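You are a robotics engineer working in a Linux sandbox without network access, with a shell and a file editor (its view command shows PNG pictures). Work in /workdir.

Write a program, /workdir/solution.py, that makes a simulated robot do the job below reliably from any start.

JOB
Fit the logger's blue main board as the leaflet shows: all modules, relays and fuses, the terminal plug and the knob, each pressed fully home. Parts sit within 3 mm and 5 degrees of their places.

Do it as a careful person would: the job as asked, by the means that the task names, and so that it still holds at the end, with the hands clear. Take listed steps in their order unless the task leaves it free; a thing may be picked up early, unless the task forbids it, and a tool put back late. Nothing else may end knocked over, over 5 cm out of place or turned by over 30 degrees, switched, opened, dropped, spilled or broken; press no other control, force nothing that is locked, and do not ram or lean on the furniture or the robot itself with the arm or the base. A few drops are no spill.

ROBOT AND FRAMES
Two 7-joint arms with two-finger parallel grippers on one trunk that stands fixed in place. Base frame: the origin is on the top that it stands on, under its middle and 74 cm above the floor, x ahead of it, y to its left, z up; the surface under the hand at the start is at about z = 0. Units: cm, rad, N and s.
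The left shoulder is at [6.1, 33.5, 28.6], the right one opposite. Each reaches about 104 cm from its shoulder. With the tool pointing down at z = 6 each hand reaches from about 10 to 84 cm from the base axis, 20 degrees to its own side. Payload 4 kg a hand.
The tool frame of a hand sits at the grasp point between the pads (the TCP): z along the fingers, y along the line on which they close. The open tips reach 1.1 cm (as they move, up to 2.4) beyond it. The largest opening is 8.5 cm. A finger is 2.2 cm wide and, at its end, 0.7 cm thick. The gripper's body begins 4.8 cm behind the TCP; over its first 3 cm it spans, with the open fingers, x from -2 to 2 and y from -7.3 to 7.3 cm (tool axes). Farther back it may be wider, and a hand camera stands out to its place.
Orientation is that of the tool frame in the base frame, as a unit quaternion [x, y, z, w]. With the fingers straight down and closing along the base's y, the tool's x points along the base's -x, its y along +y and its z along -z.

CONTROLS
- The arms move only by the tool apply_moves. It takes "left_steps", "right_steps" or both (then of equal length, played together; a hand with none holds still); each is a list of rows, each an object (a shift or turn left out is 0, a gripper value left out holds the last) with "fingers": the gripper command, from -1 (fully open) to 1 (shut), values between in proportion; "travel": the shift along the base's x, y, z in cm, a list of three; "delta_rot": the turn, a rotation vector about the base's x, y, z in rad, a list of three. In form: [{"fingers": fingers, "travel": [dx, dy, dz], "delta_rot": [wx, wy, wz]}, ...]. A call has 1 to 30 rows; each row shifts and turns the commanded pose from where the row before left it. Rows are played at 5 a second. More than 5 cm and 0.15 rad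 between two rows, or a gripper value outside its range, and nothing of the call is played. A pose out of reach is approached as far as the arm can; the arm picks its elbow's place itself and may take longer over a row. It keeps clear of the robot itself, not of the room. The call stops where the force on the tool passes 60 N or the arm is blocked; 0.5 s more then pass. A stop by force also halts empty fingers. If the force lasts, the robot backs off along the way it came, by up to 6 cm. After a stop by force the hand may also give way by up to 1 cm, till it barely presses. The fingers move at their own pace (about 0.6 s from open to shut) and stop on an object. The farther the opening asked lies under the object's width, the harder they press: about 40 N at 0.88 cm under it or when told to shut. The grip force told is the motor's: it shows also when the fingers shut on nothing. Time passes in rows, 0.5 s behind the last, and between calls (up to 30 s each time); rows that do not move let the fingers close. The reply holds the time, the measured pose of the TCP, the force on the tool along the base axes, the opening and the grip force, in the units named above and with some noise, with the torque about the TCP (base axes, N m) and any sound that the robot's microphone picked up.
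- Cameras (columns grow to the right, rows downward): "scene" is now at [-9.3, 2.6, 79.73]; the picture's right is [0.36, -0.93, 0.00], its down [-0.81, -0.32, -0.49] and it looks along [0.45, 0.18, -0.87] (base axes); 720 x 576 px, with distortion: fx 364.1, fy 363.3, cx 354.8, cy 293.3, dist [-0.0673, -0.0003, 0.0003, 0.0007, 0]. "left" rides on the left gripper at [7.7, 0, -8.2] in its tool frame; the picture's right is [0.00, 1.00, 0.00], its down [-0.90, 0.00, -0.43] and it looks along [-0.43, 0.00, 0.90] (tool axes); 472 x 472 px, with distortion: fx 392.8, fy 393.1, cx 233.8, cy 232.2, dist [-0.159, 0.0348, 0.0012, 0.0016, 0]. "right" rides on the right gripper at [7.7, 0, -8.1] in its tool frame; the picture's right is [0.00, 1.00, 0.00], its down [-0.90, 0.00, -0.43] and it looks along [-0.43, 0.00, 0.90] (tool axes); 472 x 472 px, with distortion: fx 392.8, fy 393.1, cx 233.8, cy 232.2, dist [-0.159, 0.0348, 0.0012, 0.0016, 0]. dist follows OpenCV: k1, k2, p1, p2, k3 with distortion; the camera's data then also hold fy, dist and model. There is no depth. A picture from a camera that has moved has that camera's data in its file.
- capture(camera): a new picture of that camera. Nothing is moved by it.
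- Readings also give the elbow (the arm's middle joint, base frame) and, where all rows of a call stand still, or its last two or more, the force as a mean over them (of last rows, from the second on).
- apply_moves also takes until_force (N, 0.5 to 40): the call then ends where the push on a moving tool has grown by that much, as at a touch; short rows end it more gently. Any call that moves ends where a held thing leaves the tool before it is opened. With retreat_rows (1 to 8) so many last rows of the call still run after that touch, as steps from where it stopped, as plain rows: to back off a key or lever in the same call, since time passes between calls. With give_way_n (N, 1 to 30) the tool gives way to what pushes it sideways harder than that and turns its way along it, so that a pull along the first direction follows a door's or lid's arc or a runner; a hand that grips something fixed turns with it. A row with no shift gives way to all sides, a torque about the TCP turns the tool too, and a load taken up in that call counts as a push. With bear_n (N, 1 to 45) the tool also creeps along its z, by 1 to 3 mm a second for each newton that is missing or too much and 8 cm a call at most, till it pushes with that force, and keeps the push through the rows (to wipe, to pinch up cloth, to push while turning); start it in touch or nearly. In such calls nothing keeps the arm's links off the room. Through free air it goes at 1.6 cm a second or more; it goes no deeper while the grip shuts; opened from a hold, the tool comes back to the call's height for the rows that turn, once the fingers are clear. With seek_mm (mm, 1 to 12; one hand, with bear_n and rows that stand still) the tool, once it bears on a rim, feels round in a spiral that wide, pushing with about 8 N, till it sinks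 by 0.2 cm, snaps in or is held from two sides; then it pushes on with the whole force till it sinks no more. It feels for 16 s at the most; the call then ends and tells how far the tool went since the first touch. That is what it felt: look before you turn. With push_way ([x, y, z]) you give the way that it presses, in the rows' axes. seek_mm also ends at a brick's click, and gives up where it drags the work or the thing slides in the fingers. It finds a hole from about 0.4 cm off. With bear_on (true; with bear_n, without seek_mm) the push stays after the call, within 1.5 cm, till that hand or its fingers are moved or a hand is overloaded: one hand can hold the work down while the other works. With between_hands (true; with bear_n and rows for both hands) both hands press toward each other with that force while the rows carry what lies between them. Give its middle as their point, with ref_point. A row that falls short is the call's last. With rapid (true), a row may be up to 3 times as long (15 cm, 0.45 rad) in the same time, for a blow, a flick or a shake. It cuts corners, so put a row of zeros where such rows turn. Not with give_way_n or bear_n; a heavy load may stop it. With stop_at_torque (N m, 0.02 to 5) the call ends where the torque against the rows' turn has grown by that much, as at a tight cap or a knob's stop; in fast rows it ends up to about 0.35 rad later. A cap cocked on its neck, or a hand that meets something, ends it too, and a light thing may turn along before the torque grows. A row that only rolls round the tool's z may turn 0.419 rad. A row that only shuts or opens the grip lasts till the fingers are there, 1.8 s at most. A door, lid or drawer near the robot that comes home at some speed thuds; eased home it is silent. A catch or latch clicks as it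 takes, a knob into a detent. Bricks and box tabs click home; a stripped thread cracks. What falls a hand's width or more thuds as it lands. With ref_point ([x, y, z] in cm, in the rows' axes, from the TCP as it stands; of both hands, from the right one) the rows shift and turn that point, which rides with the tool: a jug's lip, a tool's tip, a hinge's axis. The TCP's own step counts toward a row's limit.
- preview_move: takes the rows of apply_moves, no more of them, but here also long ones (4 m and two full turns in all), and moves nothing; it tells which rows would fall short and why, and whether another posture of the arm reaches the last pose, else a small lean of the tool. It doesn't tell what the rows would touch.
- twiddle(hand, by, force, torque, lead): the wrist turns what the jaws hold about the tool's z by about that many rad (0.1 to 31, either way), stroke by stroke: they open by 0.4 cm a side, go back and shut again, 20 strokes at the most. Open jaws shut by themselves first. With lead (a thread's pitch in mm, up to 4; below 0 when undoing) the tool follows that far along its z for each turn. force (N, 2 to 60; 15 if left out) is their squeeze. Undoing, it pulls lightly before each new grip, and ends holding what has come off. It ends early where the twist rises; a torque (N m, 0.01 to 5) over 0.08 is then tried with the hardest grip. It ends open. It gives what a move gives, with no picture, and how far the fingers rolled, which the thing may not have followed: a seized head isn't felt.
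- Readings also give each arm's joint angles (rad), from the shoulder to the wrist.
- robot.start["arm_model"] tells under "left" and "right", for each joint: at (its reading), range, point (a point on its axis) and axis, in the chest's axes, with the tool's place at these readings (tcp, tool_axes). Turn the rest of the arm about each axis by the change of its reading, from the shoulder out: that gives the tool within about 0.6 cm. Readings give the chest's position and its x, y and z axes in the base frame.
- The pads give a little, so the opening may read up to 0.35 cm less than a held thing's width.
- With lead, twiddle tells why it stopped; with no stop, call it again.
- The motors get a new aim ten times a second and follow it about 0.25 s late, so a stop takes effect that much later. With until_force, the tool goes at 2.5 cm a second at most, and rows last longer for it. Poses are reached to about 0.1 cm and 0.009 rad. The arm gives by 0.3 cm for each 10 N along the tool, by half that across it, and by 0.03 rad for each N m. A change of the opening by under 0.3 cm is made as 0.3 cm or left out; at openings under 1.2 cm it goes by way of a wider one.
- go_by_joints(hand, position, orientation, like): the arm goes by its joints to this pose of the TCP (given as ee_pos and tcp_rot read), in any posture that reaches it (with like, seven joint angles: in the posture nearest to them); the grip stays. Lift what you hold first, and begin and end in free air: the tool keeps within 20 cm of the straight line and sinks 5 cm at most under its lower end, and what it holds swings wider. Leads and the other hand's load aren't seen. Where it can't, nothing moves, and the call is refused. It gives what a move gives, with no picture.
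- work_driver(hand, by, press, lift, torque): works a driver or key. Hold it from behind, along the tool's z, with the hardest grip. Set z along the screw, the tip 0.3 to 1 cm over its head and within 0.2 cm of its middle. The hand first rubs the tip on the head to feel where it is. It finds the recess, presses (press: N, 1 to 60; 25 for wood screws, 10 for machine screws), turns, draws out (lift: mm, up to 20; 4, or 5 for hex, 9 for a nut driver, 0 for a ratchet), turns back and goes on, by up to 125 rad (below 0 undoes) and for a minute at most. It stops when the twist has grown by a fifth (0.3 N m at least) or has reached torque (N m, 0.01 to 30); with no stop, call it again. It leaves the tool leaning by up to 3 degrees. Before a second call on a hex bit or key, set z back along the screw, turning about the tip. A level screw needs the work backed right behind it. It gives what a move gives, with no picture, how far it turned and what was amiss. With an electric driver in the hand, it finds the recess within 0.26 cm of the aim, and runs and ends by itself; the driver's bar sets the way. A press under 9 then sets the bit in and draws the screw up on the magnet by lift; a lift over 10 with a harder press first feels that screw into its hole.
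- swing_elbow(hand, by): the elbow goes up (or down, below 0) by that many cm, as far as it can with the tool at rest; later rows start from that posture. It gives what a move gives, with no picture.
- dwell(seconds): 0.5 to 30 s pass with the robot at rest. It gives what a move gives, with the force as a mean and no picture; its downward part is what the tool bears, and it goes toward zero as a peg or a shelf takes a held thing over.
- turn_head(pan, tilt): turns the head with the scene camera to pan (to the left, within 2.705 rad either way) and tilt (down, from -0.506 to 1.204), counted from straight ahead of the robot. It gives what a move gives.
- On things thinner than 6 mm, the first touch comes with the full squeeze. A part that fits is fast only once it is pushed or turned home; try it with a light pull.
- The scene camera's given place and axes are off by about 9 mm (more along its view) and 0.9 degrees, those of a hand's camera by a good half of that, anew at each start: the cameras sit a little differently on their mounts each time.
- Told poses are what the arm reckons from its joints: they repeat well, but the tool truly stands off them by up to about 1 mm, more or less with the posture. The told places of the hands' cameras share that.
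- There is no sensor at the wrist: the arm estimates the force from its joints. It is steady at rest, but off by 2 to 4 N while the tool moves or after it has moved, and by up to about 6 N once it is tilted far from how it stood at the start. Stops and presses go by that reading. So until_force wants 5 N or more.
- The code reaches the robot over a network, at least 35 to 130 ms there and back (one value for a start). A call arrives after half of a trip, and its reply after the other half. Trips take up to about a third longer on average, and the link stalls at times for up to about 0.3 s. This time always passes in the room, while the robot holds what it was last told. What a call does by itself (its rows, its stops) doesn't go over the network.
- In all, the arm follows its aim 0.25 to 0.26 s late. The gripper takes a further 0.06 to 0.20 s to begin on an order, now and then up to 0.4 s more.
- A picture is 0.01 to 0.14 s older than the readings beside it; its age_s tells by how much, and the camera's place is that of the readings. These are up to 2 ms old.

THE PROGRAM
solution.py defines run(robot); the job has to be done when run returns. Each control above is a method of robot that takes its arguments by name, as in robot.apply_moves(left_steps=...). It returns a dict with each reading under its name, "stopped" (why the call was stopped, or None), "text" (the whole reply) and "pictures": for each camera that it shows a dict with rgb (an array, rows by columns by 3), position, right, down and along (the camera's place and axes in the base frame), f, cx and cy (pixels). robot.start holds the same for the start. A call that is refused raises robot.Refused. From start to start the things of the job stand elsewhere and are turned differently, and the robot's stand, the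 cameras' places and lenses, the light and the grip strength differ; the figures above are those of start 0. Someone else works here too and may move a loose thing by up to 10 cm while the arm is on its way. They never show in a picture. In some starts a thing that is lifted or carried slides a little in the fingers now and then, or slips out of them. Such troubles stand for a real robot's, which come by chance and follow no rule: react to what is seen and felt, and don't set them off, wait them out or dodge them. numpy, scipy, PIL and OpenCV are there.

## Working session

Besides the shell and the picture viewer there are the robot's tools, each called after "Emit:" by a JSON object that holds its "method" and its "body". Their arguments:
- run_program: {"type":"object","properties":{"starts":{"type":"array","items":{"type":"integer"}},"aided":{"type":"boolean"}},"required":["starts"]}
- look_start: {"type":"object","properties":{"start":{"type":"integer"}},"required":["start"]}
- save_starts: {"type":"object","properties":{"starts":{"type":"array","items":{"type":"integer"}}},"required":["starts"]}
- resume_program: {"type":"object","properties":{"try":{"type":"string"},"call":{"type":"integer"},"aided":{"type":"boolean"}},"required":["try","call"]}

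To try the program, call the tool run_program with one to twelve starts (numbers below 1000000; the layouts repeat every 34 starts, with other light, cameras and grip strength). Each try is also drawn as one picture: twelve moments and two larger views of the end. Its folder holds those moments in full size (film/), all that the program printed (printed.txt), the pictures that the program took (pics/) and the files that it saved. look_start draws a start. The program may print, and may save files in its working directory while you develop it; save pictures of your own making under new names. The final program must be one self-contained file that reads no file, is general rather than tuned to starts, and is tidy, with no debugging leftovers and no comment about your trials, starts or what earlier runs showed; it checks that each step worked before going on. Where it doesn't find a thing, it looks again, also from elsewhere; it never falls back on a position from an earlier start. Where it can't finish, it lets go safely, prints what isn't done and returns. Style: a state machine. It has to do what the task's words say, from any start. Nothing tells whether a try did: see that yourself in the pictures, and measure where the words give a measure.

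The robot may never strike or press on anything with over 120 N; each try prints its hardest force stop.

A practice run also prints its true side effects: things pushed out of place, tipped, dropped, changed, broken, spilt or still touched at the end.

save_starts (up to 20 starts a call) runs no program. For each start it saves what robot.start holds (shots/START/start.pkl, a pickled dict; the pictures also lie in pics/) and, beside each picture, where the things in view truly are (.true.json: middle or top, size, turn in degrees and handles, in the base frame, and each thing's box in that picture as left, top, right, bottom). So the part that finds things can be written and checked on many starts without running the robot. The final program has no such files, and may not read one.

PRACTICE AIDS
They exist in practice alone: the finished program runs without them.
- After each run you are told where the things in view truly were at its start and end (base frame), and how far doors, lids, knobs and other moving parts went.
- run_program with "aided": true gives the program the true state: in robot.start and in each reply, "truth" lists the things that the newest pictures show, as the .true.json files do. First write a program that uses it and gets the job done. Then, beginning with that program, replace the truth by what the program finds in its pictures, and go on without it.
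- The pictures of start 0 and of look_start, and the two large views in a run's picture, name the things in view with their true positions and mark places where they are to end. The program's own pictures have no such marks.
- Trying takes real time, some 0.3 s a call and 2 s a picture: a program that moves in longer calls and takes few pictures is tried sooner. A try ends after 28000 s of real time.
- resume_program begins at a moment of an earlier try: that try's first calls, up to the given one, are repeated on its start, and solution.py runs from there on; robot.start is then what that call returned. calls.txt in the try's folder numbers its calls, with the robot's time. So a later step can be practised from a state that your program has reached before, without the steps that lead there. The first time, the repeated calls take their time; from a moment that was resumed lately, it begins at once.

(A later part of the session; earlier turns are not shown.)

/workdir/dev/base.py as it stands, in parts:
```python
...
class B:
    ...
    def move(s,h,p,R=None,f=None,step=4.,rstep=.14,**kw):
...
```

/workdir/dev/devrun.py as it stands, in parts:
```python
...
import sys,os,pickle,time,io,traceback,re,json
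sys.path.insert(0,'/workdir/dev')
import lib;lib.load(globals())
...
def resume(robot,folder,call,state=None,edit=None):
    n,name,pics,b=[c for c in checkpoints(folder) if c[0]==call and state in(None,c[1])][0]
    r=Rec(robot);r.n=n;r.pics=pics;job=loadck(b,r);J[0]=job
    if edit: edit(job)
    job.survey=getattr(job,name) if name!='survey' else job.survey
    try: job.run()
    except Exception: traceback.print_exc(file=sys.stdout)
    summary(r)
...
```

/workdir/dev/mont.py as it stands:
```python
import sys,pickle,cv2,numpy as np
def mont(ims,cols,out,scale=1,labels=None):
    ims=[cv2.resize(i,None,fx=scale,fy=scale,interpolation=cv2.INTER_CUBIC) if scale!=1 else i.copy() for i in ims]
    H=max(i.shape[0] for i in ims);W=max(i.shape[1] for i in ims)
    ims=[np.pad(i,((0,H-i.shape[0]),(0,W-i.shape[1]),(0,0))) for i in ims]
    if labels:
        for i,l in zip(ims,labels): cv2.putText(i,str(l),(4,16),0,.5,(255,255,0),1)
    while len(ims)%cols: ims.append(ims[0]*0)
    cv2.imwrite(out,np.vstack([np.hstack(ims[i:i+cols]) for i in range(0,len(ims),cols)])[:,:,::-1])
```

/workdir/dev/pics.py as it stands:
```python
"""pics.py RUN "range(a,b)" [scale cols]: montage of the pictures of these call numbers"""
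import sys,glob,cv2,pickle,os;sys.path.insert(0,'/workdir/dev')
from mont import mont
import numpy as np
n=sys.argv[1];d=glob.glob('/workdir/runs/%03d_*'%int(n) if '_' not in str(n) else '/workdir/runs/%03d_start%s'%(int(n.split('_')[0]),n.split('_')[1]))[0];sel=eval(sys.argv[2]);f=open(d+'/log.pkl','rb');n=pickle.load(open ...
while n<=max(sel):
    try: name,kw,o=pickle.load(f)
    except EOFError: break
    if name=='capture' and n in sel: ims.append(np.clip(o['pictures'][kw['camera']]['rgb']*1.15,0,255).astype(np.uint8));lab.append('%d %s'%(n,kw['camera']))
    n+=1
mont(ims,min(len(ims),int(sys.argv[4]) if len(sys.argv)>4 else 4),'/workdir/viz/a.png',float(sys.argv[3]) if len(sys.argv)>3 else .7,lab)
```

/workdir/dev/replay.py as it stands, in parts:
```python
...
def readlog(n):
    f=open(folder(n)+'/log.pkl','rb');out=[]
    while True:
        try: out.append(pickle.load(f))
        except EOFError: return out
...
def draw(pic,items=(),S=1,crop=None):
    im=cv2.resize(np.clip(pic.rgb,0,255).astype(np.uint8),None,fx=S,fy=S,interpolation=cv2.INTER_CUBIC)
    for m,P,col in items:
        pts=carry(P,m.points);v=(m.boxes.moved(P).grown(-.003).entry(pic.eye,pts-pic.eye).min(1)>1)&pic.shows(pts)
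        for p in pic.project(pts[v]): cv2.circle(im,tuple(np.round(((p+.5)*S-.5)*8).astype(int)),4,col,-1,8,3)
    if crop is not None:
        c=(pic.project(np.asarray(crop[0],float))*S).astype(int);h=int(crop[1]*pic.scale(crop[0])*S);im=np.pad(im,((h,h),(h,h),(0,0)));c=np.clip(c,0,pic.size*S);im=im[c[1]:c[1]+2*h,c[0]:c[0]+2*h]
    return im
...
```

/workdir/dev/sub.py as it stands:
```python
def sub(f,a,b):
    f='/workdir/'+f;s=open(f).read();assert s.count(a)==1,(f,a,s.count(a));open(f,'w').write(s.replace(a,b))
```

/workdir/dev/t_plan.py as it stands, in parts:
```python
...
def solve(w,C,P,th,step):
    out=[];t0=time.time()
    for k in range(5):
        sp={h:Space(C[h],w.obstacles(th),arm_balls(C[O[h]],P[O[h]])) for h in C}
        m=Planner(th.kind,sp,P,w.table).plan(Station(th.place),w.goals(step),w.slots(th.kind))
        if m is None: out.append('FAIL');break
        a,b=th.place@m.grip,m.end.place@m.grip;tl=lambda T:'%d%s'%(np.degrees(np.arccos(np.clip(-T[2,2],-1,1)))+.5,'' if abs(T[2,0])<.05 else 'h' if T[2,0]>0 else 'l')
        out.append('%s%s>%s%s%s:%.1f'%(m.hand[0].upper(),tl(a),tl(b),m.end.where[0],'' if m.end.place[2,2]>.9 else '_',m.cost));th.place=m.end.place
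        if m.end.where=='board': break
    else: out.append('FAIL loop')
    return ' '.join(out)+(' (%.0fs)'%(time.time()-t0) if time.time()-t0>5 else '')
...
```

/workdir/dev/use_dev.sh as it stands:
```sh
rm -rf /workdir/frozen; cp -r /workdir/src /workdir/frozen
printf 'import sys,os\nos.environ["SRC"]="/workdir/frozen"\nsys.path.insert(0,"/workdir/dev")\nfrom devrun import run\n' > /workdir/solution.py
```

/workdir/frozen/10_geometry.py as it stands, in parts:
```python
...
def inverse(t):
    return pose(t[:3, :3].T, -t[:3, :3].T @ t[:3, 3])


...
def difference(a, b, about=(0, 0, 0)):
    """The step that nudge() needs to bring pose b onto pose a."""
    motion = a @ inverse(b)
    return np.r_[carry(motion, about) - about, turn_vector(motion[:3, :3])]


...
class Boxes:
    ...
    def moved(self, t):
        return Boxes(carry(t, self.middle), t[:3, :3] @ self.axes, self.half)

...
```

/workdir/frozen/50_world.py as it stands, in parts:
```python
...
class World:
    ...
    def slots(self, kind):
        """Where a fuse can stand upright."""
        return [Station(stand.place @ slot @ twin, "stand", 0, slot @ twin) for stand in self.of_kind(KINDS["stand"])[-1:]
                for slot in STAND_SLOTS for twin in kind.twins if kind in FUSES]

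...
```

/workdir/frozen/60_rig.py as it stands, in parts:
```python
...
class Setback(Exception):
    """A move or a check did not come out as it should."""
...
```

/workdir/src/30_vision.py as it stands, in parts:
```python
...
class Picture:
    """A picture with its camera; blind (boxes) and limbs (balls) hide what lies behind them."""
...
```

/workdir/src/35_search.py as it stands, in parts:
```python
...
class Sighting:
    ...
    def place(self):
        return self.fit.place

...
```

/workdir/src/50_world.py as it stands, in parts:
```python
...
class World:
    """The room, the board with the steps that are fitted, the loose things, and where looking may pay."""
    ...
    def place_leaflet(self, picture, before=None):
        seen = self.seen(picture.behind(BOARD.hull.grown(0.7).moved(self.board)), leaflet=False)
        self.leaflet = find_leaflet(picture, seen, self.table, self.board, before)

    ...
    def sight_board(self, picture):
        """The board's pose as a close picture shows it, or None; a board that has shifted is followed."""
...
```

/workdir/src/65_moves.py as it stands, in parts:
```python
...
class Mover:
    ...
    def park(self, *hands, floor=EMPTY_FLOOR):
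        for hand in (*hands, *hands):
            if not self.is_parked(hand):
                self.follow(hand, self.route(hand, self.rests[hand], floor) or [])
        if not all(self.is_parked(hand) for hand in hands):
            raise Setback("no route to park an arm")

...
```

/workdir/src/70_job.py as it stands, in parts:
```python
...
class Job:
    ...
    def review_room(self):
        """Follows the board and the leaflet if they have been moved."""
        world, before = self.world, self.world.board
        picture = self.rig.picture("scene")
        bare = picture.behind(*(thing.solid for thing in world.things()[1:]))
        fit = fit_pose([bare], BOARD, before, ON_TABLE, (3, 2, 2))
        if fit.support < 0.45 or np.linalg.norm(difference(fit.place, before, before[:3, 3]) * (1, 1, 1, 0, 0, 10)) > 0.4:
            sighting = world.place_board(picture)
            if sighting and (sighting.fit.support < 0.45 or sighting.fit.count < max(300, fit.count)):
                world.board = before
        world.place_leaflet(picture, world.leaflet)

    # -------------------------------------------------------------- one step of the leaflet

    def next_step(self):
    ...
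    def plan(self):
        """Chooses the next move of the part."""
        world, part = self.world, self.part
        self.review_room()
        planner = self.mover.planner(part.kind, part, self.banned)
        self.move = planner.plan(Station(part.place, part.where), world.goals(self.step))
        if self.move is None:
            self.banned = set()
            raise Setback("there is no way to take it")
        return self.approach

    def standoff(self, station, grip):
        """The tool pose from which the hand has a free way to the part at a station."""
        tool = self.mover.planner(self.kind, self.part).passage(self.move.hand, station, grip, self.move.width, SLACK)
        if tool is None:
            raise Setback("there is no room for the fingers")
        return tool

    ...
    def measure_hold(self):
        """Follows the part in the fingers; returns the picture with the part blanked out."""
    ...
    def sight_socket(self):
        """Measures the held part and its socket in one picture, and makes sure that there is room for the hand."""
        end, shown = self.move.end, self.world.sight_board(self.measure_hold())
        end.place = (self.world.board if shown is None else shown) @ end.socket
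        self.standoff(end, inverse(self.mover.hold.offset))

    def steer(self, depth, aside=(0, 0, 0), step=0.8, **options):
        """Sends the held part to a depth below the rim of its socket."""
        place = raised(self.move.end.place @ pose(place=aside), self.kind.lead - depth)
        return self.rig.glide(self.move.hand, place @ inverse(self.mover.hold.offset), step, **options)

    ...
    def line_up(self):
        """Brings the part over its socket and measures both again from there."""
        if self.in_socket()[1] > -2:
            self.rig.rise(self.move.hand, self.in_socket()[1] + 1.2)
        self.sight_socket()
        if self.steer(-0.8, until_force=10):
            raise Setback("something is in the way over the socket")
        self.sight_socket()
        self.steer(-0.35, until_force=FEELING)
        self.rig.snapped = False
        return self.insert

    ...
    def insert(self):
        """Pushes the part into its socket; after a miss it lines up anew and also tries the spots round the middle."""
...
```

```bash
cd /workdir; export OMP_NUM_THREADS=1 OPENBLAS_NUM_THREADS=1; python3 - <<'E'
import sys;sys.path.insert(0,'dev')
from sub import sub
sub('src/70_job.py','''        """Follows the board and the leaflet if they have been moved."""
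''','''        """Follows the board and the leaflet if they have been moved; tells whether the board shows in its old place."""
''')
sub('src/70_job.py','''        if fit.support < 0.45 or np.linalg.norm(difference(fit.place, before, before[:3, 3]) * (1, 1, 1, 0, 0, 10)) > 0.4:
            sighting''','''        shift = np.linalg.norm(difference(fit.place, before, before[:3, 3]) * (1, 1, 1, 0, 0, 10))
        unmoved = fit.support > 0.45 and fit.count > 40 and shift < 0.4
        if not unmoved:
            sighting''')
sub('src/70_job.py','''        world.place_leaflet(picture, world.leaflet)

''','''        world.place_leaflet(picture, world.leaflet)
        return unmoved

''')
sub('src/70_job.py','''        self.review_room()
        planner =''','''        if not self.review_room() and self.setbacks:
            self.mover.park(*HANDS)
            self.review_room()
        planner =''')
sub('src/70_job.py','''        """Measures the held part and its socket in one picture, and makes sure that there is room for the hand."""
        end, shown = self.move.end, self.world.sight_board(self.measure_hold())
        end.place = (self.world.board if shown is None else shown) @ end.socket
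        self.standoff(end, inverse(self.mover.hold.offset))
''','''        """Measures the held part and its socket in one picture; tells whether the board shows in it."""
        end, shown = self.move.end, self.world.sight_board(self.measure_hold())
        if shown is not None:
            end.place = shown @ end.socket
        self.standoff(end, inverse(self.mover.hold.offset))
        return shown is not None
''')
sub('src/70_job.py','''        self.sight_socket()
        if self.steer(-0.8''','''        if not self.sight_socket() and not self.review_room():
            raise Setback("the board doesn't show where it was")
        if self.steer(-0.8''')
sub('dev/t_plan.py',',w.slots(th.kind)','')
E
(timeout 570 python3 dev/t_plan.py "range(0,34,2)" > /tmp/p0.txt &  timeout 570 python3 dev/t_plan.py "range(1,34,2)" > /tmp/p1.txt; wait); cat /tmp/p0.txt /tmp/p1.txt | sed 's/\[array.*)\] //' | sort -n | awk -F'|' '{print substr($1,1,2), $7,"|",$8,"|",$9}'; grep -c FAIL /tmp/p?.txt
```

```text
0   red  L3h>3ht_:3.8 L58h>30lb:7.1 (8s)  |  blue L43l>45hb:8.8  |  plug R40l>50ht:4.5 L15l>15lb:2.3 (6s) 
1   red  L2>2t_:3.3 L58h>30lb:7.6 (7s)  |  blue R2>2t_:4.9 L58h>30lb:7.7  |  plug L5l>5lt_:3.4 R50h>40lt:4.9 L0>0b:1.4 (12s) 
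2   red  L58h>30lb:6.9  |  blue R3h>3ht_:3.5 R58h>30lb:7.0 (9s)  |  knob L0>0b:2.8
3   red  R3h>3ht_:3.8 R58h>30lb:7.4 (8s)  |  blue R2>2t_:4.4 L58h>30lb:7.0 (7s)  |  plug R40l>50ht:4.6 R5l>5lb:1.5 
4   red  R53h>35lb:6.9  |  blue R58h>30lb:7.7  |  plug L35l>55ht:5.3 L0>0b:1.8 
5   red  L58h>30lb:7.3  |  blue R58h>30lb:8.8  |  plug R60h>30lb:6.0 
6   red  L58h>30lb:7.5  |  blue L43l>45hb:6.9  |  plug L5h>5ht_:3.3 R60h>30lb:6.6 (6s) 
7   red  L3l>3lt_:4.1 L58h>30lb:7.0 (8s)  |  blue L58h>30lb:7.1  |  plug R45h>45lt:4.6 R5l>5lb:2.2 (5s) 
8   blue L2>2t_:3.6 R43h>45lb:7.0 (7s)  |  plug R45l>45ht:5.0 L0>0b:1.4  |  knob L5h>5hb:3.0
9   red  L2>2t_:4.2 L48h>40lb:7.4 (6s)  |  blue L58h>30lb:6.8  |  plug R0>0t_:2.4 L60h>30lb:6.5 (6s) 
10  red  L2>2t_:3.9 R58h>30lb:7.1 (11s)  |  blue L53h>35lb:8.0  |  plug R60h>30lb:6.7 
11  blue L3l>3lt_:3.2 L58h>30lb:7.3 (7s)  |  plug R20l>20lt_:3.3 L60h>30lb:6.5 (6s)  |  knob L0>0b:2.4
12  red  L36l>22lt_:5.4 R48h>40lb:7.0 (5s)  |  blue R43h>45lb:7.2  |  plug L0>0t_:3.1 R60h>30lb:6.4 (8s) 
13  red  L58h>30lb:7.4  |  plug R60h>30lb:6.4  |  knob R15l>15lb:2.7
14  blue L58h>30lb:7.0  |  plug L25l>65ht:6.3 L0>0b:1.8  |  knob R15l>15lb:2.8
15  red  R7l>7lt_:4.4 L43l>45hb:7.0  |  blue L43l>45hb:7.5  |  plug R60h>30lb:6.2 
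16  red  L3h>3ht_:3.5 L58h>30lb:8.1  |  blue L58h>30lb:7.4  |  plug L30l>60ht:5.4 L0>0b:1.6 
17  red  L48h>40lb:6.7  |  blue R2>2t_:4.3 L43l>45hb:6.6 (5s)  |  plug R60h>30lb:6.5 
18  red  L58h>30lb:7.2  |  blue L8l>8lt_:3.5 R58h>30lb:7.2 (7s)  |  plug L60h>30lb:6.3 
19  red  L13l>13lt_:3.7 L43h>45lb:7.5  |  plug R60h>30lb:6.8  |  knob L15l>15lb:3.5
20  red  L2>2t_:3.2 L58h>30lb:9.1 (6s)  |  blue L2>2t_:3.3 L58h>30lb:7.6 (6s)  |  plug L35l>55ht:4.8 R5l>5lb:1.7 
21  blue R58h>30lb:6.7  |  plug R30l>30lt_:4.0 R60h>30lb:6.4 (7s)  |  knob R10l>10lb:3.0
22  red  R48h>40lb:6.8  |  blue L13l>13lt_:3.8 R48h>40lb:7.1 (8s)  |  plug L20l>20lt_:5.9 L60h>30lb:6.4 (8s) 
23  blue L58h>30lb:7.3  |  plug L40l>50ht:4.5 R5l>5lb:2.4 (6s)  |  knob R10l>10lb:2.8
24  blue R2>2t_:4.5 L58h>30lb:7.3 (5s)  |  plug R60h>30lb:6.4  |  knob R0>0b:1.7
25  red  L13l>13lt_:4.3 R48h>40lb:7.1 (6s)  |  blue L58h>30lb:7.3  |  plug L60h>30lb:6.3 
26  red  R43h>45lb:7.3  |  blue L43l>45hb:6.7  |  plug R20l>20lt_:3.4 R60h>30lb:6.3 (12s) 
27  red  L13l>13lt_:4.3 L58h>30lb:7.0 (6s)  |  blue R43l>45hb:7.2  |  plug R40l>50ht:4.7 L0>0b:1.7 
28  red  R58h>30lb:6.6  |  blue R58h>30lb:8.5  |  plug R40l>50ht:4.7 L0>0b:1.7 
29  red  R3h>3ht_:3.6 R58h>30lb:7.5 (6s)  |  blue L58h>30lb:6.8  |  plug R60h>30lb:6.4 
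30  blue R58h>30lb:7.8  |  plug R60h>30lb:6.1  |  knob R15l>15lb:2.9
31  red  L2>2t_:4.0 L43l>45hb:6.8 (14s)  |  blue L48h>40lb:6.7  |  plug L60h>30lb:7.0 
32  red  L58h>30lb:6.9  |  blue R7l>7lt_:5.1 L58h>30lb:7.7  |  plug L50h>40lt:4.6 L0>0b:1.9 
33  red  L58h>30lb:7.2  |  blue L3l>3lt_:3.5 R58h>30lb:7.1 (19s)  |  plug R60h>30lb:6.7 
/tmp/p0.txt:0
/tmp/p1.txt:0
```

```bash
cd /workdir; cat dev/use_dev.sh; cat dev/lib.py; cat > dev/res.sh <<'E'
#!/bin/sh
# res.sh RUNFOLDER CALL STATE ["python edit lines"]
rm -rf /workdir/frozen; cp -r /workdir/src /workdir/frozen
cat > /workdir/solution.py <<X
import sys,os;sys.path.insert(0,'/workdir/dev');os.environ['SRC']='/workdir/frozen'
from devrun import *
import devrun
def edit(job):
    for k,v in World().__dict__.items(): job.world.__dict__.setdefault(k,v)
    $4
def run(robot):
    devrun.T0=time.time();resume(robot,'/workdir/runs/$1',$2,'$3',edit)
X
E
sh dev/res.sh 017_start0 510 plan; cat solution.py
```

```text
rm -rf /workdir/frozen; cp -r /workdir/src /workdir/frozen
printf 'import sys,os\nos.environ["SRC"]="/workdir/frozen"\nsys.path.insert(0,"/workdir/dev")\nfrom devrun import run\n' > /workdir/solution.py
import glob,os
def load(ns,upto='99'):
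    for f in sorted(glob.glob(os.environ.get('SRC','/workdir/src')+'/*.py')):
        if os.path.basename(f)[:2]<=upto: exec(compile(open(f).read(),f,'exec'),ns)
import sys,os;sys.path.insert(0,'/workdir/dev');os.environ['SRC']='/workdir/frozen'
from devrun import *
import devrun
def edit(job):
    for k,v in World().__dict__.items(): job.world.__dict__.setdefault(k,v)
    
def run(robot):
    devrun.T0=time.time();resume(robot,'/workdir/runs/017_start0',510,'plan',edit)
```

Emit:
{"method": "resume_program", "body": {"try": "017_start0", "call": 510, "aided": true}}

```text
start 0: the program ran to its end; ended at 1388 s after 222 calls; force stops 0; side effects: none; picture: runs/018_start0/film.png
truly, at the start (base frame, cm): blue main board middle [40.9, 26.6, 2.1], turned -145.0 degrees; display module middle [41.2, 56.6, 0.9], turned 70.0 degrees; controller module middle [37.1, 46.5, 0.9], turned -58.0 degrees; red driver module middle [31.3, 4.8, 1.4], turned 144.0 degrees; purple shunt module middle [6.7, 23.6, 1.0], turned 62.0 degrees; orange relay middle [28.9, 38.0, 1.1], turned -173.0 degrees; orange relay middle [18.2, 17.8, 1.1], turned 158.0 degrees; red blade fuse middle [63.8, 32.3, 0.2], turned -11.0 degrees; blue blade fuse middle [50.7, 40.8, 0.2], turned 107.0 degrees; green terminal plug middle [23.5, 20.7, 0.8], turned 40.0 degrees; silver knob middle [18.3, 29.8, 0.9], turned -160.0 degrees; logger leaflet middle [51.6, 1.3, 13.3], turned -137.0 degrees; fuse stand middle [59.4, 48.8, 0.6], turned -135.0 degrees
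truly, at the end (base frame, cm): blue main board middle [40.9, 26.6, 2.1], turned -145.0 degrees; display module middle [48.2, 27.0, 3.0], turned -145.0 degrees; controller module middle [45.6, 31.5, 2.9], turned -145.0 degrees; red driver module middle [42.0, 22.7, 3.4], turned -145.0 degrees; purple shunt module middle [39.5, 27.3, 3.1], turned -145.0 degrees; orange relay middle [37.4, 19.0, 4.1], turned -145.0 degrees; orange relay middle [34.9, 22.7, 4.0], turned -145.0 degrees; red blade fuse middle [44.9, 35.9, 3.2], turned 33.0 degrees; blue blade fuse middle [41.6, 33.6, 3.2], turned 36.0 degrees; green terminal plug middle [37.3, 30.5, 3.2], turned -145.0 degrees; silver knob middle [32.2, 25.9, 3.9], turned -118.0 degrees
04] y-118/-145 t0/0
     #711 rel [-0.02 -0.07  0.14 -0.36  0.3  -0.16] F [-0.2, 0.1, 1.7] w 2.04 
[verify] step 9 #713 pic 710 t 1344 real 195 (robot 161)
   sight_board [-0.03  0.04 -0.03  0.05 -0.23  0.03] sup 0.71 n 1123
   height 9 0.03 0.03 g7.7 q0.53 s0.77 n168 sc0.65 | 0.19 g6.2 q0.41 s0.55 n119 sc0.48 | 1.51 g-5.6 q-0.58 s0.29 n55 sc-0.33 pic 717
[press] step 9 #717 pic 717 t 1350 real 198 (robot 163)
     #720 shut w 0.00 F [0.0, -1.5, 0.9]
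     #722 apply_moves STOP stopped in row 30 (right hand): FORCE
     #722 heard snap
[verify] step 9 #723 pic 717 t 1366 real 207 (robot 172)
   sight_board [-0.02  0.03 -0.05 -0.03 -0.22  0.01] sup 0.69 n 1095
   height 9 -0.10 -0.10 g7.2 q0.51 s0.79 n172 sc0.65 | 0.70 g-0.7 q-0.19 s0.37 n80 sc0.06 | 1.51 g-6.6 q-0.66 s0.32 n69 sc-0.41 pic 727
[next_step] step 9 #727 pic 727 t 1372 real 210 (robot 174)
[final_check] step None #727 pic 727 t 1372 real 210 (robot 174)
   sight_board [-0.01  0.01 -0.03 -0.03  0.04  0.17] sup 0.73 n 1282
   height 0 -0.03 -0.03 g42.2 q0.59 s0.87 n578 sc0.73 | -0.03 g42.2 q0.59 s0.87 n578 sc0.73 | 0.06 g38.7 q0.56 s0.81 n538 sc0.68 pic 729
   height 1 -0.03 -0.03 g30.1 q0.67 s0.82 n357 sc0.74 | 0.12 g30.1 q0.70 s0.71 n306 sc0.70 | 0.61 g23.3 q0.45 s0.51 n219 sc0.48 pic 729
   height 2 0.02 0.02 g19.7 q0.44 s0.77 n535 sc0.60 | 0.02 g19.7 q0.44 s0.77 n534 sc0.60 | 0.51 g12.1 q0.16 s0.44 n324 sc0.30 pic 729
   height 3 -0.00 -0.00 g21.3 q0.89 s0.91 n202 sc0.90 | 0.00 g21.3 q0.89 s0.91 n201 sc0.90 | 0.47 g17.0 q0.66 s0.65 n145 sc0.66 pic 729
   height 4 0.01 0.01 g28.9 q0.84 s0.66 n190 sc0.75 | 0.00 g28.9 q0.84 s0.66 n190 sc0.75 | -0.00 g28.9 q0.84 s0.65 n190 sc0.75 pic 729
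   height 5 -0.06 -0.06 g25.5 q0.92 s0.67 n107 sc0.80 | -0.03 g25.4 q0.92 s0.66 n105 sc0.79 | 0.03 g25.5 q0.92 s0.64 n103 sc0.78 pic 729
   height 6 -0.00 -0.00 g3.8 q0.82 s0.75 n106 sc0.79 | -0.00 g3.8 q0.82 s0.72 n102 sc0.77 | -0.00 g3.8 q0.81 s0.70 n99 sc0.76 pic 729
   height 7 0.01 0.01 g1.5 q0.32 s0.73 n103 sc0.53 | 0.01 g1.5 q0.32 s0.72 n101 sc0.52 | 0.02 g1.5 q0.32 s0.71 n100 sc0.52 pic 729
   height 8 -0.05 -0.05 g4.5 q0.24 s0.89 n178 sc0.49 | -0.05 g4.5 q0.25 s0.89 n179 sc0.50 | 0.74 g1.9 q0.01 s0.45 n98 sc0.23 pic 729
   height 9 -0.08 -0.08 g4.3 q0.29 s0.74 n107 sc0.51 | 0.44 g2.7 q0.16 s0.40 n63 sc0.28 | 1.31 g-0.6 q-0.07 s0.31 n42 sc0.12 pic 729
[finish] step None #729 pic 729 t 1376 real 215 (robot 176)
All parts are fitted.
SUMMARY calls 732 pics 729 t 1388 real 218 (robot 179) fitted 10 setbacks
```

```bash
cd /workdir; cat > dev/show.sh <<'E'
#!/bin/sh
grep -v '^   [+-] \|^\[find\|^\[next\|^\[carry\|^\[pick\|^   height\|FORCE$\|^\[recover' runs/$1/printed.txt | sed 's/ t [0-9]* real.*//' | cut -c1-${2:-150}
E
sh dev/show.sh 018_start0 | head -120
```

```text
[plan] step 6 #510 pic 510
   plan left w1.80 3l>3l table (42.00 47.95 0.19 y0.0 t88.4) cost 3.7
[approach] step 6 #511 pic 511
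   confirm True (64.11 33.29 0.18 y-11.3 t88.4)  TRUE d[0.12 0.06 0.01] y-11 t88 pic 515
     #519 shut w 1.89 F [2.6, 1.1, 1.4]
   gripped [-0.1  -0.08 -0.02 -0.93  0.01  0.76] sup 0.84 n 94 marks 112 pic 520 TRUE d[ 0.13  0.13 -0.17] y-11/-12 t88/88
[set_down] step 6 #522 pic 520
   held [ 0.03 -0.03  0.02  0.1  -0.01 -0.07] sup 0.73 n 81 pic 523 TRUE d[ 0.09  0.06 -0.15] y0/-1 t88/88
     #524 rel [ 0.06  1.8   0.16 -0.02 -0.17 -0.21] F [1.7, 0.3, 2.7] w 1.89 8N
     #525 rel [-0.01  0.32  0.02 -0.02 -0.17 -0.21] F [1.7, 1.4, 1.4] w 1.89 8N
     #526 rel [ 0.03 -0.04 -0.01 -0.02 -0.17 -0.21] F [1.5, 0.9, 1.4] w 1.89 5N
[inspect] step 6 #528 pic 523
   measure red fuse (42.01 47.88 0.18 y0.7 t87.4) g13.9 q0.93 s0.91 n259 sc0.92 lead inf TRUE d[ 0.02 -0.07  0.02] y0 t88 pic 536
   settle table (42.01 47.89 0.19 y0.9 t88.4)  TRUE d[ 0.02 -0.06  0.01] y0 t88
[plan] step 6 #536 pic 536
   plan left w1.80 43h>45l board (44.99 35.95 2.10 y34.6 t0.0) cost 7.2
[approach] step 6 #537 pic 537
   confirm True (41.99 47.84 0.18 y0.6 t88.4)  TRUE d[-0.   -0.11  0.  ] y0 t88 pic 544
     #548 shut w 1.92 F [2.6, -0.1, -0.9]
   gripped [ 0.04  0.03  0.03 -0.07  0.01  0.08] sup 0.94 n 106 marks 112 pic 549 TRUE d[ 0.04 -0.05 -0.19] y1/1 t88/88
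[line_up] step 6 #553 pic 549
   held [ 0.04  0.01  0.03 -0.05 -0.01  0.06] sup 0.96 n 107 pic 554 TRUE d[ 0.14 -0.14 -0.05] y33/35 t1/0
   sight_board [ 0.02  0.1   0.07 -0.57  0.04  0.2 ] sup 0.65 n 715
     #555 rel [-0.   -0.01  1.38 -0.14 -0.16 -0.05] F [0.7, 2.2, 3.0] w 1.92 10N
   held [ 0.02  0.01  0.02 -0.1  -0.    0.11] sup 0.87 n 96 pic 556 TRUE d[ 0.12 -0.17 -0.06] y33/35 t0/1
   sight_board [-0.02  0.11  0.09 -0.47  0.04  0.34] sup 0.68 n 501
     #557 rel [-0.06  0.    0.99  0.13  0.12 -0.33] F [0.7, 1.6, 2.8] w 1.92 7N
[insert] step 6 #557 pic 556
     #558 heard snap
     #558 rel [ 0.02 -0.1  -0.05 -0.39 -0.34 -0.09] F [1.3, 1.5, 3.5] w 1.92 20N
[verify] step 6 #560 pic 556
   sight_board [ 0.07  0.15 -0.01 -0.21 -0.23  0.14] sup 0.65 n 860
[inspect] step 7 #564 pic 564
   measure blue fuse (49.85 40.50 0.11 y107.1 t85.2) g17.2 q0.97 s0.75 n269 sc0.86 lead inf TRUE d[ 0.05 -0.03 -0.01] y107 t88 pic 570
   settle table (49.82 40.50 0.18 y106.5 t88.4)  TRUE d[ 0.03 -0.03  0.01] y107 t88
[plan] step 7 #570 pic 570
   plan left w1.80 43l>45h board (41.69 33.68 2.10 y34.6 t0.0) cost 9.0
[approach] step 7 #571 pic 571
   confirm True (49.81 40.54 0.19 y107.1 t88.4)  TRUE d[0.02 0.02 0.02] y107 t88 pic 575
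     #579 shut w 1.83 F [1.2, -1.4, 2.0]
   gripped [-0.05  0.05 -0.01 -0.    0.03  0.1 ] sup 0.46 n 33 marks 68 pic 580 TRUE d[-0.   -0.01 -0.04] y109/107 t88/88
[line_up] step 7 #586 pic 580
   held [-0.01 -0.14 -0.01 -0.11  0.04  0.06] sup 0.93 n 63 pic 587 TRUE d[0.07 0.04 0.03] y36/35 t1/0
   sight_board [-0.05  0.05  0.04  0.09 -0.29  0.22] sup 0.69 n 1003
     #588 rel [ 0.04  0.04  1.4   0.    0.12 -0.28] F [0.3, 1.6, 2.2] w 1.83 10N
   held [-0.01  0.   -0.01 -0.03  0.04  0.04] sup 0.94 n 60 pic 589 TRUE d[ 0.05  0.05 -0.05] y36/35 t2/0
   sight_board [-0.05  0.03 -0.02  0.01 -0.03  0.22] sup 0.67 n 877
     #590 rel [ 0.01  0.05  0.97 -0.13 -0.06 -0.05] F [0.6, 1.2, 1.7] w 1.83 7N
[insert] step 7 #590 pic 589
     #591 heard snap
     #591 rel [-0.02  0.01  0.13 -0.45 -0.32 -0.27] F [0.6, 2.4, 3.7] w 1.83 20N
[verify] step 7 #593 pic 589
   sight_board [-0.02 -0.    0.05 -0.33 -0.1   0.22] sup 0.70 n 554
[inspect] step 8 #598 pic 598
   measure plug (22.82 21.59 0.70 y40.0 t88.9) g31.9 q0.91 s0.67 n252 sc0.79 lead 3.44 TRUE d[ 0.05  0.02 -0.08] y40 t90 pic 605
   settle table (22.81 21.60 0.74 y40.0 t90.0)  TRUE d[ 0.04  0.02 -0.06] y40 t90
[plan] step 8 #605 pic 605
   plan left w2.39 40l>50h table (22.00 17.00 0.00 y180.0 t0.0) cost 4.3
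[approach] step 8 #606 pic 606
   confirm True (22.81 21.65 0.67 y39.3 t90.0)  TRUE d[ 0.03  0.07 -0.13] y40 t90 pic 609
     #613 shut w 2.40 F [2.5, 1.1, 0.9]
   gripped [-0.04 -0.03 -0.01  0.02  0.06 -0.2 ] sup 0.68 n 88 marks 128 pic 614 TRUE d[ 0.02 -0.01 -0.1 ] y39/40 t90/90
[set_down] step 8 #619 pic 614
   held [-0.35  0.1   0.21  0.09 -1.08  0.05] sup 0.79 n 93 pic 620 TRUE d[ 0.02  0.05 -0.36] y180/180 t1/1
     #621 rel [-0.04 -0.01  1.8   0.43  0.08 -0.1 ] F [2.5, 0.5, -0.7] w 2.4 8N
     #622 rel [ 0.01  0.04  0.32 -0.11 -0.09 -0.11] F [2.6, 0.0, -1.4] w 2.4 8N
     #623 rel [-0.    0.06 -0.35 -0.11 -0.09 -0.11] F [2.9, 0.3, -0.1] w 2.4 5N
[inspect] step 8 #625 pic 620
   measure plug (22.01 16.95 -0.02 y179.7 t0.5) g21.8 q0.75 s0.67 n232 sc0.71 lead 5.57 TRUE d[ 0.1   0.05 -0.07] y180 t0 pic 633
   settle table (22.00 16.93 -0.01 y179.9 t0.0)  TRUE d[ 0.1   0.03 -0.07] y180 t0
[plan] step 8 #633 pic 633
   plan left w1.47 10l>10l board (37.31 30.53 2.00 y-145.4 t0.0) cost 2.2
[approach] step 8 #634 pic 634
   confirm True (21.96 16.98 -0.03 y179.0 t0.0)  TRUE d[ 0.06  0.09 -0.09] y180 t0 pic 637
     #641 shut w 1.53 F [1.9, 1.9, 1.6]
   gripped [-0.04  0.   -0.01 -0.55  0.04  0.48] sup 0.83 n 80 marks 96 pic 642 TRUE d[ 0.02  0.01 -0.07] y179/179 t0/0
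[line_up] step 8 #644 pic 642
   held [-0.02  0.03 -0.02 -0.02  0.06 -0.07] sup 0.95 n 87 pic 645 TRUE d[-0.   -0.01 -0.01] y-146/-146 t0/0
   sight_board [ 0.04  0.02  0.02 -0.32 -0.3   0.26] sup 0.72 n 884
     #646 rel [-0.02 -0.02  1.4   0.06  0.2  -0.21] F [1.6, 1.3, 2.5] w 1.53 10N
   held [-0.    0.01 -0.   -0.02  0.   -0.07] sup 0.99 n 93 pic 647 TRUE d[ 0.01 -0.01 -0.11] y-145/-145 t1/0
   sight_board [ 0.03  0.04  0.03 -0.17 -0.35  0.23] sup 0.56 n 388
     #648 rel [ 0.05  0.02  0.98 -0.07 -0.1  -0.1 ] F [1.6, 1.0, 2.4] w 1.53 7N
[insert] step 8 #648 pic 647
     #649 rel [ 0.02 -0.01  0.67 -0.1  -0.21 -0.1 ] F [0.4, 1.0, 4.2] w 1.53 20N
[line_up] step 8 #649 pic 647
     #650 rel [ 0.04 -0.03  1.82 -0.07 -0.1  -0.1 ] F [2.1, 1.4, 1.1] w 1.47 
   held [ 0.    0.01  0.    0.09 -0.   -0.11] sup 0.91 n 86 pic 651 TRUE d[-0.02 -0.03 -0.08] y-145/-145 t1/1
   sight_board [-0.    0.04  0.05 -0.13 -0.34  0.14] sup 0.59 n 438
     #652 rel [ 0.01  0.03  1.47 -0.23 -0.12  0.09] F [1.6, 1.0, 1.2] w 1.47 10N
   held [ 0.01 -0.04  0.01 -0.07 -0.02  0.03] sup 0.97 n 92 pic 653 TRUE d[-0.05  0.01 -0.03] y-145/-145 t1/1
   sight_board [ 0.02  0.02  0.02 -0.16 -0.38  0.15] sup 0.59 n 423
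     #654 rel [ 0.01  0.01  0.98 -0.11 -0.1   0.05] F [1.9, 1.1, 1.8] w 1.47 7N
[insert] step 8 #654 pic 653
     #655 rel [ 0.   -0.03  0.69 -0.15 -0.21  0.05] F [1.2, 1.3, 3.2] w 1.47 20N
     #656 rel [ 0.04  0.05  0.96 -0.11 -0.1   0.05] F [0.3, 1.1, 1.7] w 1.47 
     #657 rel [ 0.2   0.08  0.94 -0.13 -0.11  0.2 ] F [0.8, 2.0, 1.8] w 1.47 
     #658 rel [ 0.17 -0.03  0.76 -0.26 -0.18  0.08] F [0.5, 4.7, 5.1] w 1.47 20N
     #659 rel [ 0.22  0.11  0.96 -0.11 -0.1   0.05] F [1.6, 2.9, 1.0] w 1.47 
     #660 rel [-0.21  0.06  0.94 -0.15 -0.21  0.05] F [1.9, 1.2, 1.3] w 1.47 
     #661 rel [-0.26  0.07  0.76 -0.11 -0.1   0.05] F [1.3, 1.3, 3.3] w 1.47 20N
     #662 rel [-0.23  0.08  0.98 -0.11 -0.1   0.05] F [1.4, 1.1, 2.4] w 1.47 
     #663 rel [ 0.08  0.24  0.96 -0.11 -0.1   0.05] F [1.4, 0.9, 1.8] w 1.47 
     #664 rel [ 0.05  0.23  0.74 -0.11 -0.1   0.05] F [0.6, 0.6, 3.2] w 1.47 20N
     #665 rel [ 0.13  0.21  1.01 -0.11 -0.1   0.05] F [1.2, 0.5, 2.5] w 1.47 
     #666 rel [-0.09 -0.16  1.   -0.01 -0.13  0.06] F [1.2, 0.2, 2.6] w 1.47 
     #667 rel [-0.16 -0.13  0.77 -0.11 -0.1   0.05] F [1.1, 0.7, 3.0] w 1.47 20N
     #668 rel [-0.12 -0.1   0.98 -0.11 -0.1   0.05] F [1.1, 1.5, 1.3] w 1.47 
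     #669 rel [-0.09  0.24  0.97 -0.13 -0.11  0.2 ] F [1.0, 2.3, 1.6] w 1.47 
     #670 rel [-0.13  0.28  0.76 -0.11 -0.1   0.05] F [0.8, 2.4, 3.1] w 1.47 20N
     #671 rel [-0.13  0.3   0.96 -0.11 -0.1   0.05] F [0.9, 2.5, 1.2] w 1.47 
     #672 rel [ 0.13 -0.14  0.94 -0.11 -0.1   0.05] F [1.1, 1.0, 1.5] w 1.47 
     #673 heard snap
     #673 rel [ 0.04 -0.04 -0.04  0.14 -0.06  0.08] F [1.4, -0.9, 2.7] w 1.47 20N
[verify] step 8 #675 pic 653
   sight_board [ 0.04  0.06  0.02 -0.29 -0.29  0.15] sup 0.63 n 939
[inspect] step 9 #679 pic 679
   measure knob (18.37 29.84 -0.08 y176.3 t2.0) g16.5 q0.65 s0.67 n246 sc0.66 lead 15.28 TRUE d[ 0.08  0.01 -0.14] y-160 t0 pic 688
   settle table (18.44 29.76 -0.00 y173.5 t0.0)  TRUE d[ 0.14 -0.04 -0.07] y-160 t0
[plan] step 9 #688 pic 688
```

View /workdir/runs/018_start0/film.png

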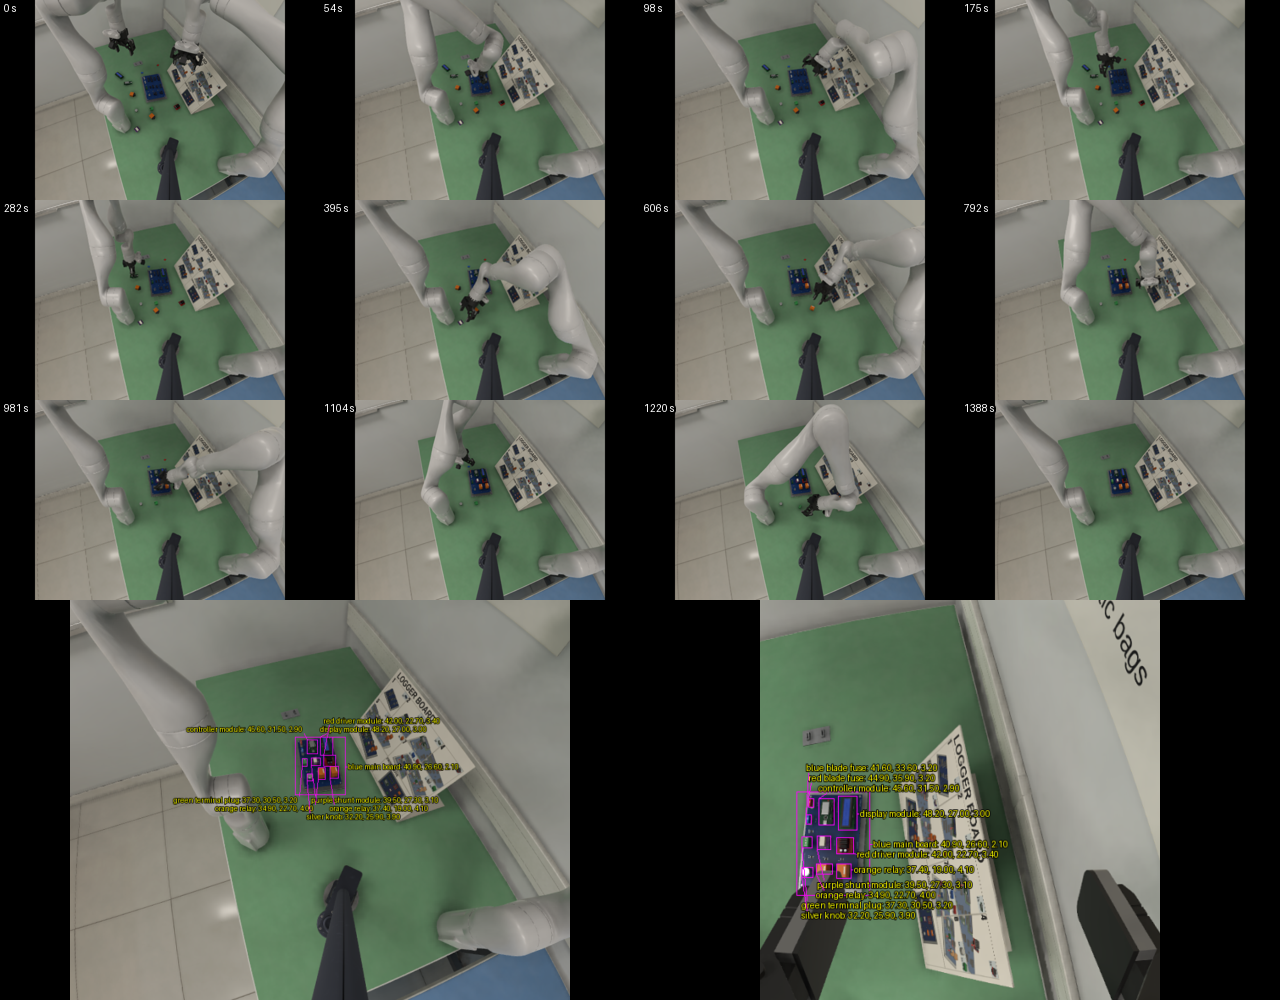

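```bash
cd /workdir; export OMP_NUM_THREADS=1; sh dev/show.sh 018_start0 | sed -n '120,150p'; python3 - <<'E'
import sys;sys.path.insert(0,'/workdir/dev')
from replay import *
log=readlog('18_0');ims=[];lab=[]
for n,(name,kw,o) in enumerate(log):
    if name=='capture' and n+510>679 and kw['camera']!='scene':
        t=[t for t in o['truth'] if 'knob' in t['name']]
        if not t: continue
        p=Picture(o['pictures'][kw['camera']]);ims.append(cv2.resize(draw(p,(),3,(np.array(t[0]['centre']),2.6)),(300,300)));lab.append(str(n+510))
print(t)
mont(ims,5,'viz/a.png',1,lab)
E
```

```text
[plan] step 9 #688 pic 688
   plan right w2.02 10h>10h board (32.22 25.93 3.00 y-145.4 t0.0) cost 3.0
[approach] step 9 #689 pic 689
   confirm True (18.35 29.88 -0.01 y172.5 t0.0)  TRUE d[ 0.05  0.08 -0.07] y-160 t0 pic 694
     #698 shut w 2.04 F [0.8, -0.9, 0.0]
   gripped [-0.01  0.06 -0.   -0.02 -0.    0.05] sup 0.55 n 59 marks 74 pic 699 TRUE d[ 0.08  0.06 -0.07] y-160/172 t0/0
[line_up] step 9 #702 pic 699
   held [-0.03 -0.05 -0.03 -0.06  0.04 -0.  ] sup 0.99 n 67 pic 703 TRUE d[-0.03  0.08 -0.04] y-118/-145 t0/0
   sight_board [0.05 0.01 0.03 0.09 0.03 0.08] sup 0.76 n 479
     #704 rel [-0.03 -0.06  2.08 -0.15 -0.   -0.15] F [1.9, -1.3, -0.3] w 2.04 10N
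   held [-0.02 -0.01 -0.01  0.02  0.03 -0.02] sup 0.84 n 57 pic 705 TRUE d[-0.03  0.04 -0.05] y-118/-145 t0/0
   sight_board [ 0.05  0.05  0.01  0.12 -0.03  0.05] sup 0.78 n 283
     #706 rel [-0.02  0.02  1.7  -0.31 -0.01 -0.1 ] F [1.0, -1.1, 1.1] w 2.04 7N
[insert] step 9 #706 pic 705
     #707 rel [-0.01 -0.09  0.15 -0.16  0.21  0.03] F [-2.9, -6.9, 18.6] w 2.04 20N
   held [ 0.02  0.03  0.01 -0.11 -0.03  0.04] sup 0.81 n 59 pic 708 TRUE d[-0.02  0.07 -0.01] y-118/-145 t0/0
     #709 rel [-0.05 -0.19 -0.2   0.02  0.26 -0.02] F [-3.2, -8.0, 19.4] w 2.04 28N
   held [-0.04  0.   -0.32 -0.1   0.27 -0.03] sup 0.89 n 62 pic 710 TRUE d[-0.02  0.06 -0.04] y-118/-145 t0/0
     #711 rel [-0.02 -0.07  0.14 -0.36  0.3  -0.16] F [-0.2, 0.1, 1.7] w 2.04 
[verify] step 9 #713 pic 710
   sight_board [-0.03  0.04 -0.03  0.05 -0.23  0.03] sup 0.71 n 1123
[press] step 9 #717 pic 717
     #720 shut w 0.00 F [0.0, -1.5, 0.9]
     #722 heard snap
[verify] step 9 #723 pic 717
   sight_board [-0.02  0.03 -0.05 -0.03 -0.22  0.01] sup 0.69 n 1095
[final_check] step None #727 pic 727
   sight_board [-0.01  0.01 -0.03 -0.03  0.04  0.17] sup 0.73 n 1282
[finish] step None #729 pic 729
All parts are fitted.
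SUMMARY calls 732 pics 729
[{'name': 'silver knob', 'centre': [32.2, 25.9, 3.9], 'size': [2.0, 2.0, 1.7], 'yaw': -118.0, 'tilt': 0, 'foot_top_z': [3.1, 4.8]}]
```

View /workdir/viz/a.png

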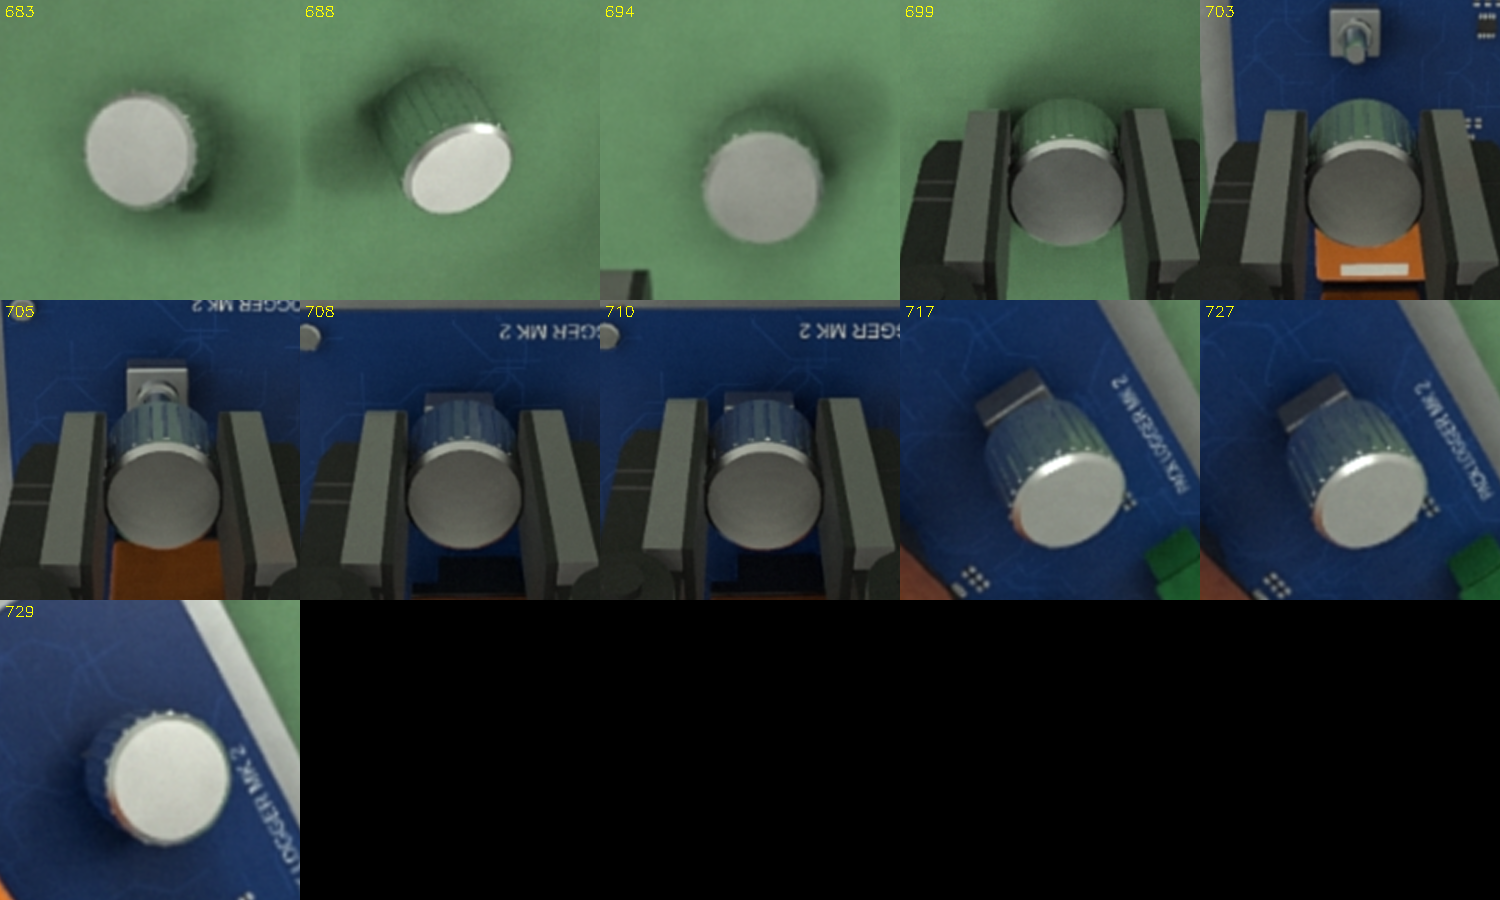

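```bash
cd /workdir; export OMP_NUM_THREADS=1; grep -n '^   [+-] \|take_stock\|next_step' runs/017_start0/printed.txt | cut -c1-120 | head -40; python3 dev/pics.py 17_0 "[349,368,384,400,411,427,441,459,492,505]" 0.6 5
```

```text
16:[take_stock] step None #53 pic 53 t 116 real 67 (robot 45)
17:   + stand (59.43 48.77 -0.00 y45.2 t0.0) TRUE d[ 0.03 -0.03 -0.  ] y-135 t0 pic 56
18:   + display (41.24 56.54 -0.00 y69.9 t0.0) TRUE d[ 0.04 -0.06  0.03] y70 t0 pic 58
19:   + controller (37.19 46.47 -0.00 y-58.4 t0.0) TRUE d[ 0.09 -0.03 -0.03] y-58 t0 pic 58
20:   + relay (29.17 36.04 1.08 y-172.7 t90.0) TRUE d[ 0.03 -0.04 -0.02] y-173 t90 pic 60
21:   + plug (22.87 21.56 0.74 y39.1 t90.0) TRUE d[ 0.09 -0.03 -0.06] y40 t90 pic 60
22:   + knob (18.36 29.71 0.00 y32.1 t0.0) TRUE d[ 0.06 -0.09 -0.06] y-160 t0 pic 60
23:   + driver (31.35 4.72 -0.00 y143.8 t0.0) TRUE d[ 0.05 -0.08 -0.06] y144 t0 pic 63
24:   + relay (17.54 15.99 1.08 y157.9 t90.0) TRUE d[ 0.07 -0.01 -0.02] y158 t90 pic 66
25:   + shunt (6.73 23.55 -0.00 y62.1 t0.0) TRUE d[ 0.03 -0.05 -0.03] y62 t0 pic 66
26:[next_step] step None #79 pic 79 t 198 real 143 (robot 70)
52:[next_step] step 0 #110 pic 110 t 258 real 174 (robot 96)
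78:[next_step] step 1 #140 pic 140 t 308 real 201 (robot 117)
116:[next_step] step 2 #177 pic 177 t 371 real 242 (robot 144)
170:[next_step] step 3 #244 pic 244 t 485 real 301 (robot 193)
196:[next_step] step 4 #279 pic 279 t 546 real 330 (robot 219)
237:[next_step] step 5 #343 pic 343 t 659 real 385 (robot 266)
285:   + blue fuse (49.72 40.52 0.19 y107.2 t88.4) TRUE d[-0.08  0.    0.01] y107 t88 pic 492
293:   + red fuse (64.06 33.30 0.19 y-10.8 t88.4) TRUE d[0.08 0.07 0.01] y-11 t88 pic 505
330:[next_step] step 6 #546 pic 546 t 1057 real 603 (robot 412)
```

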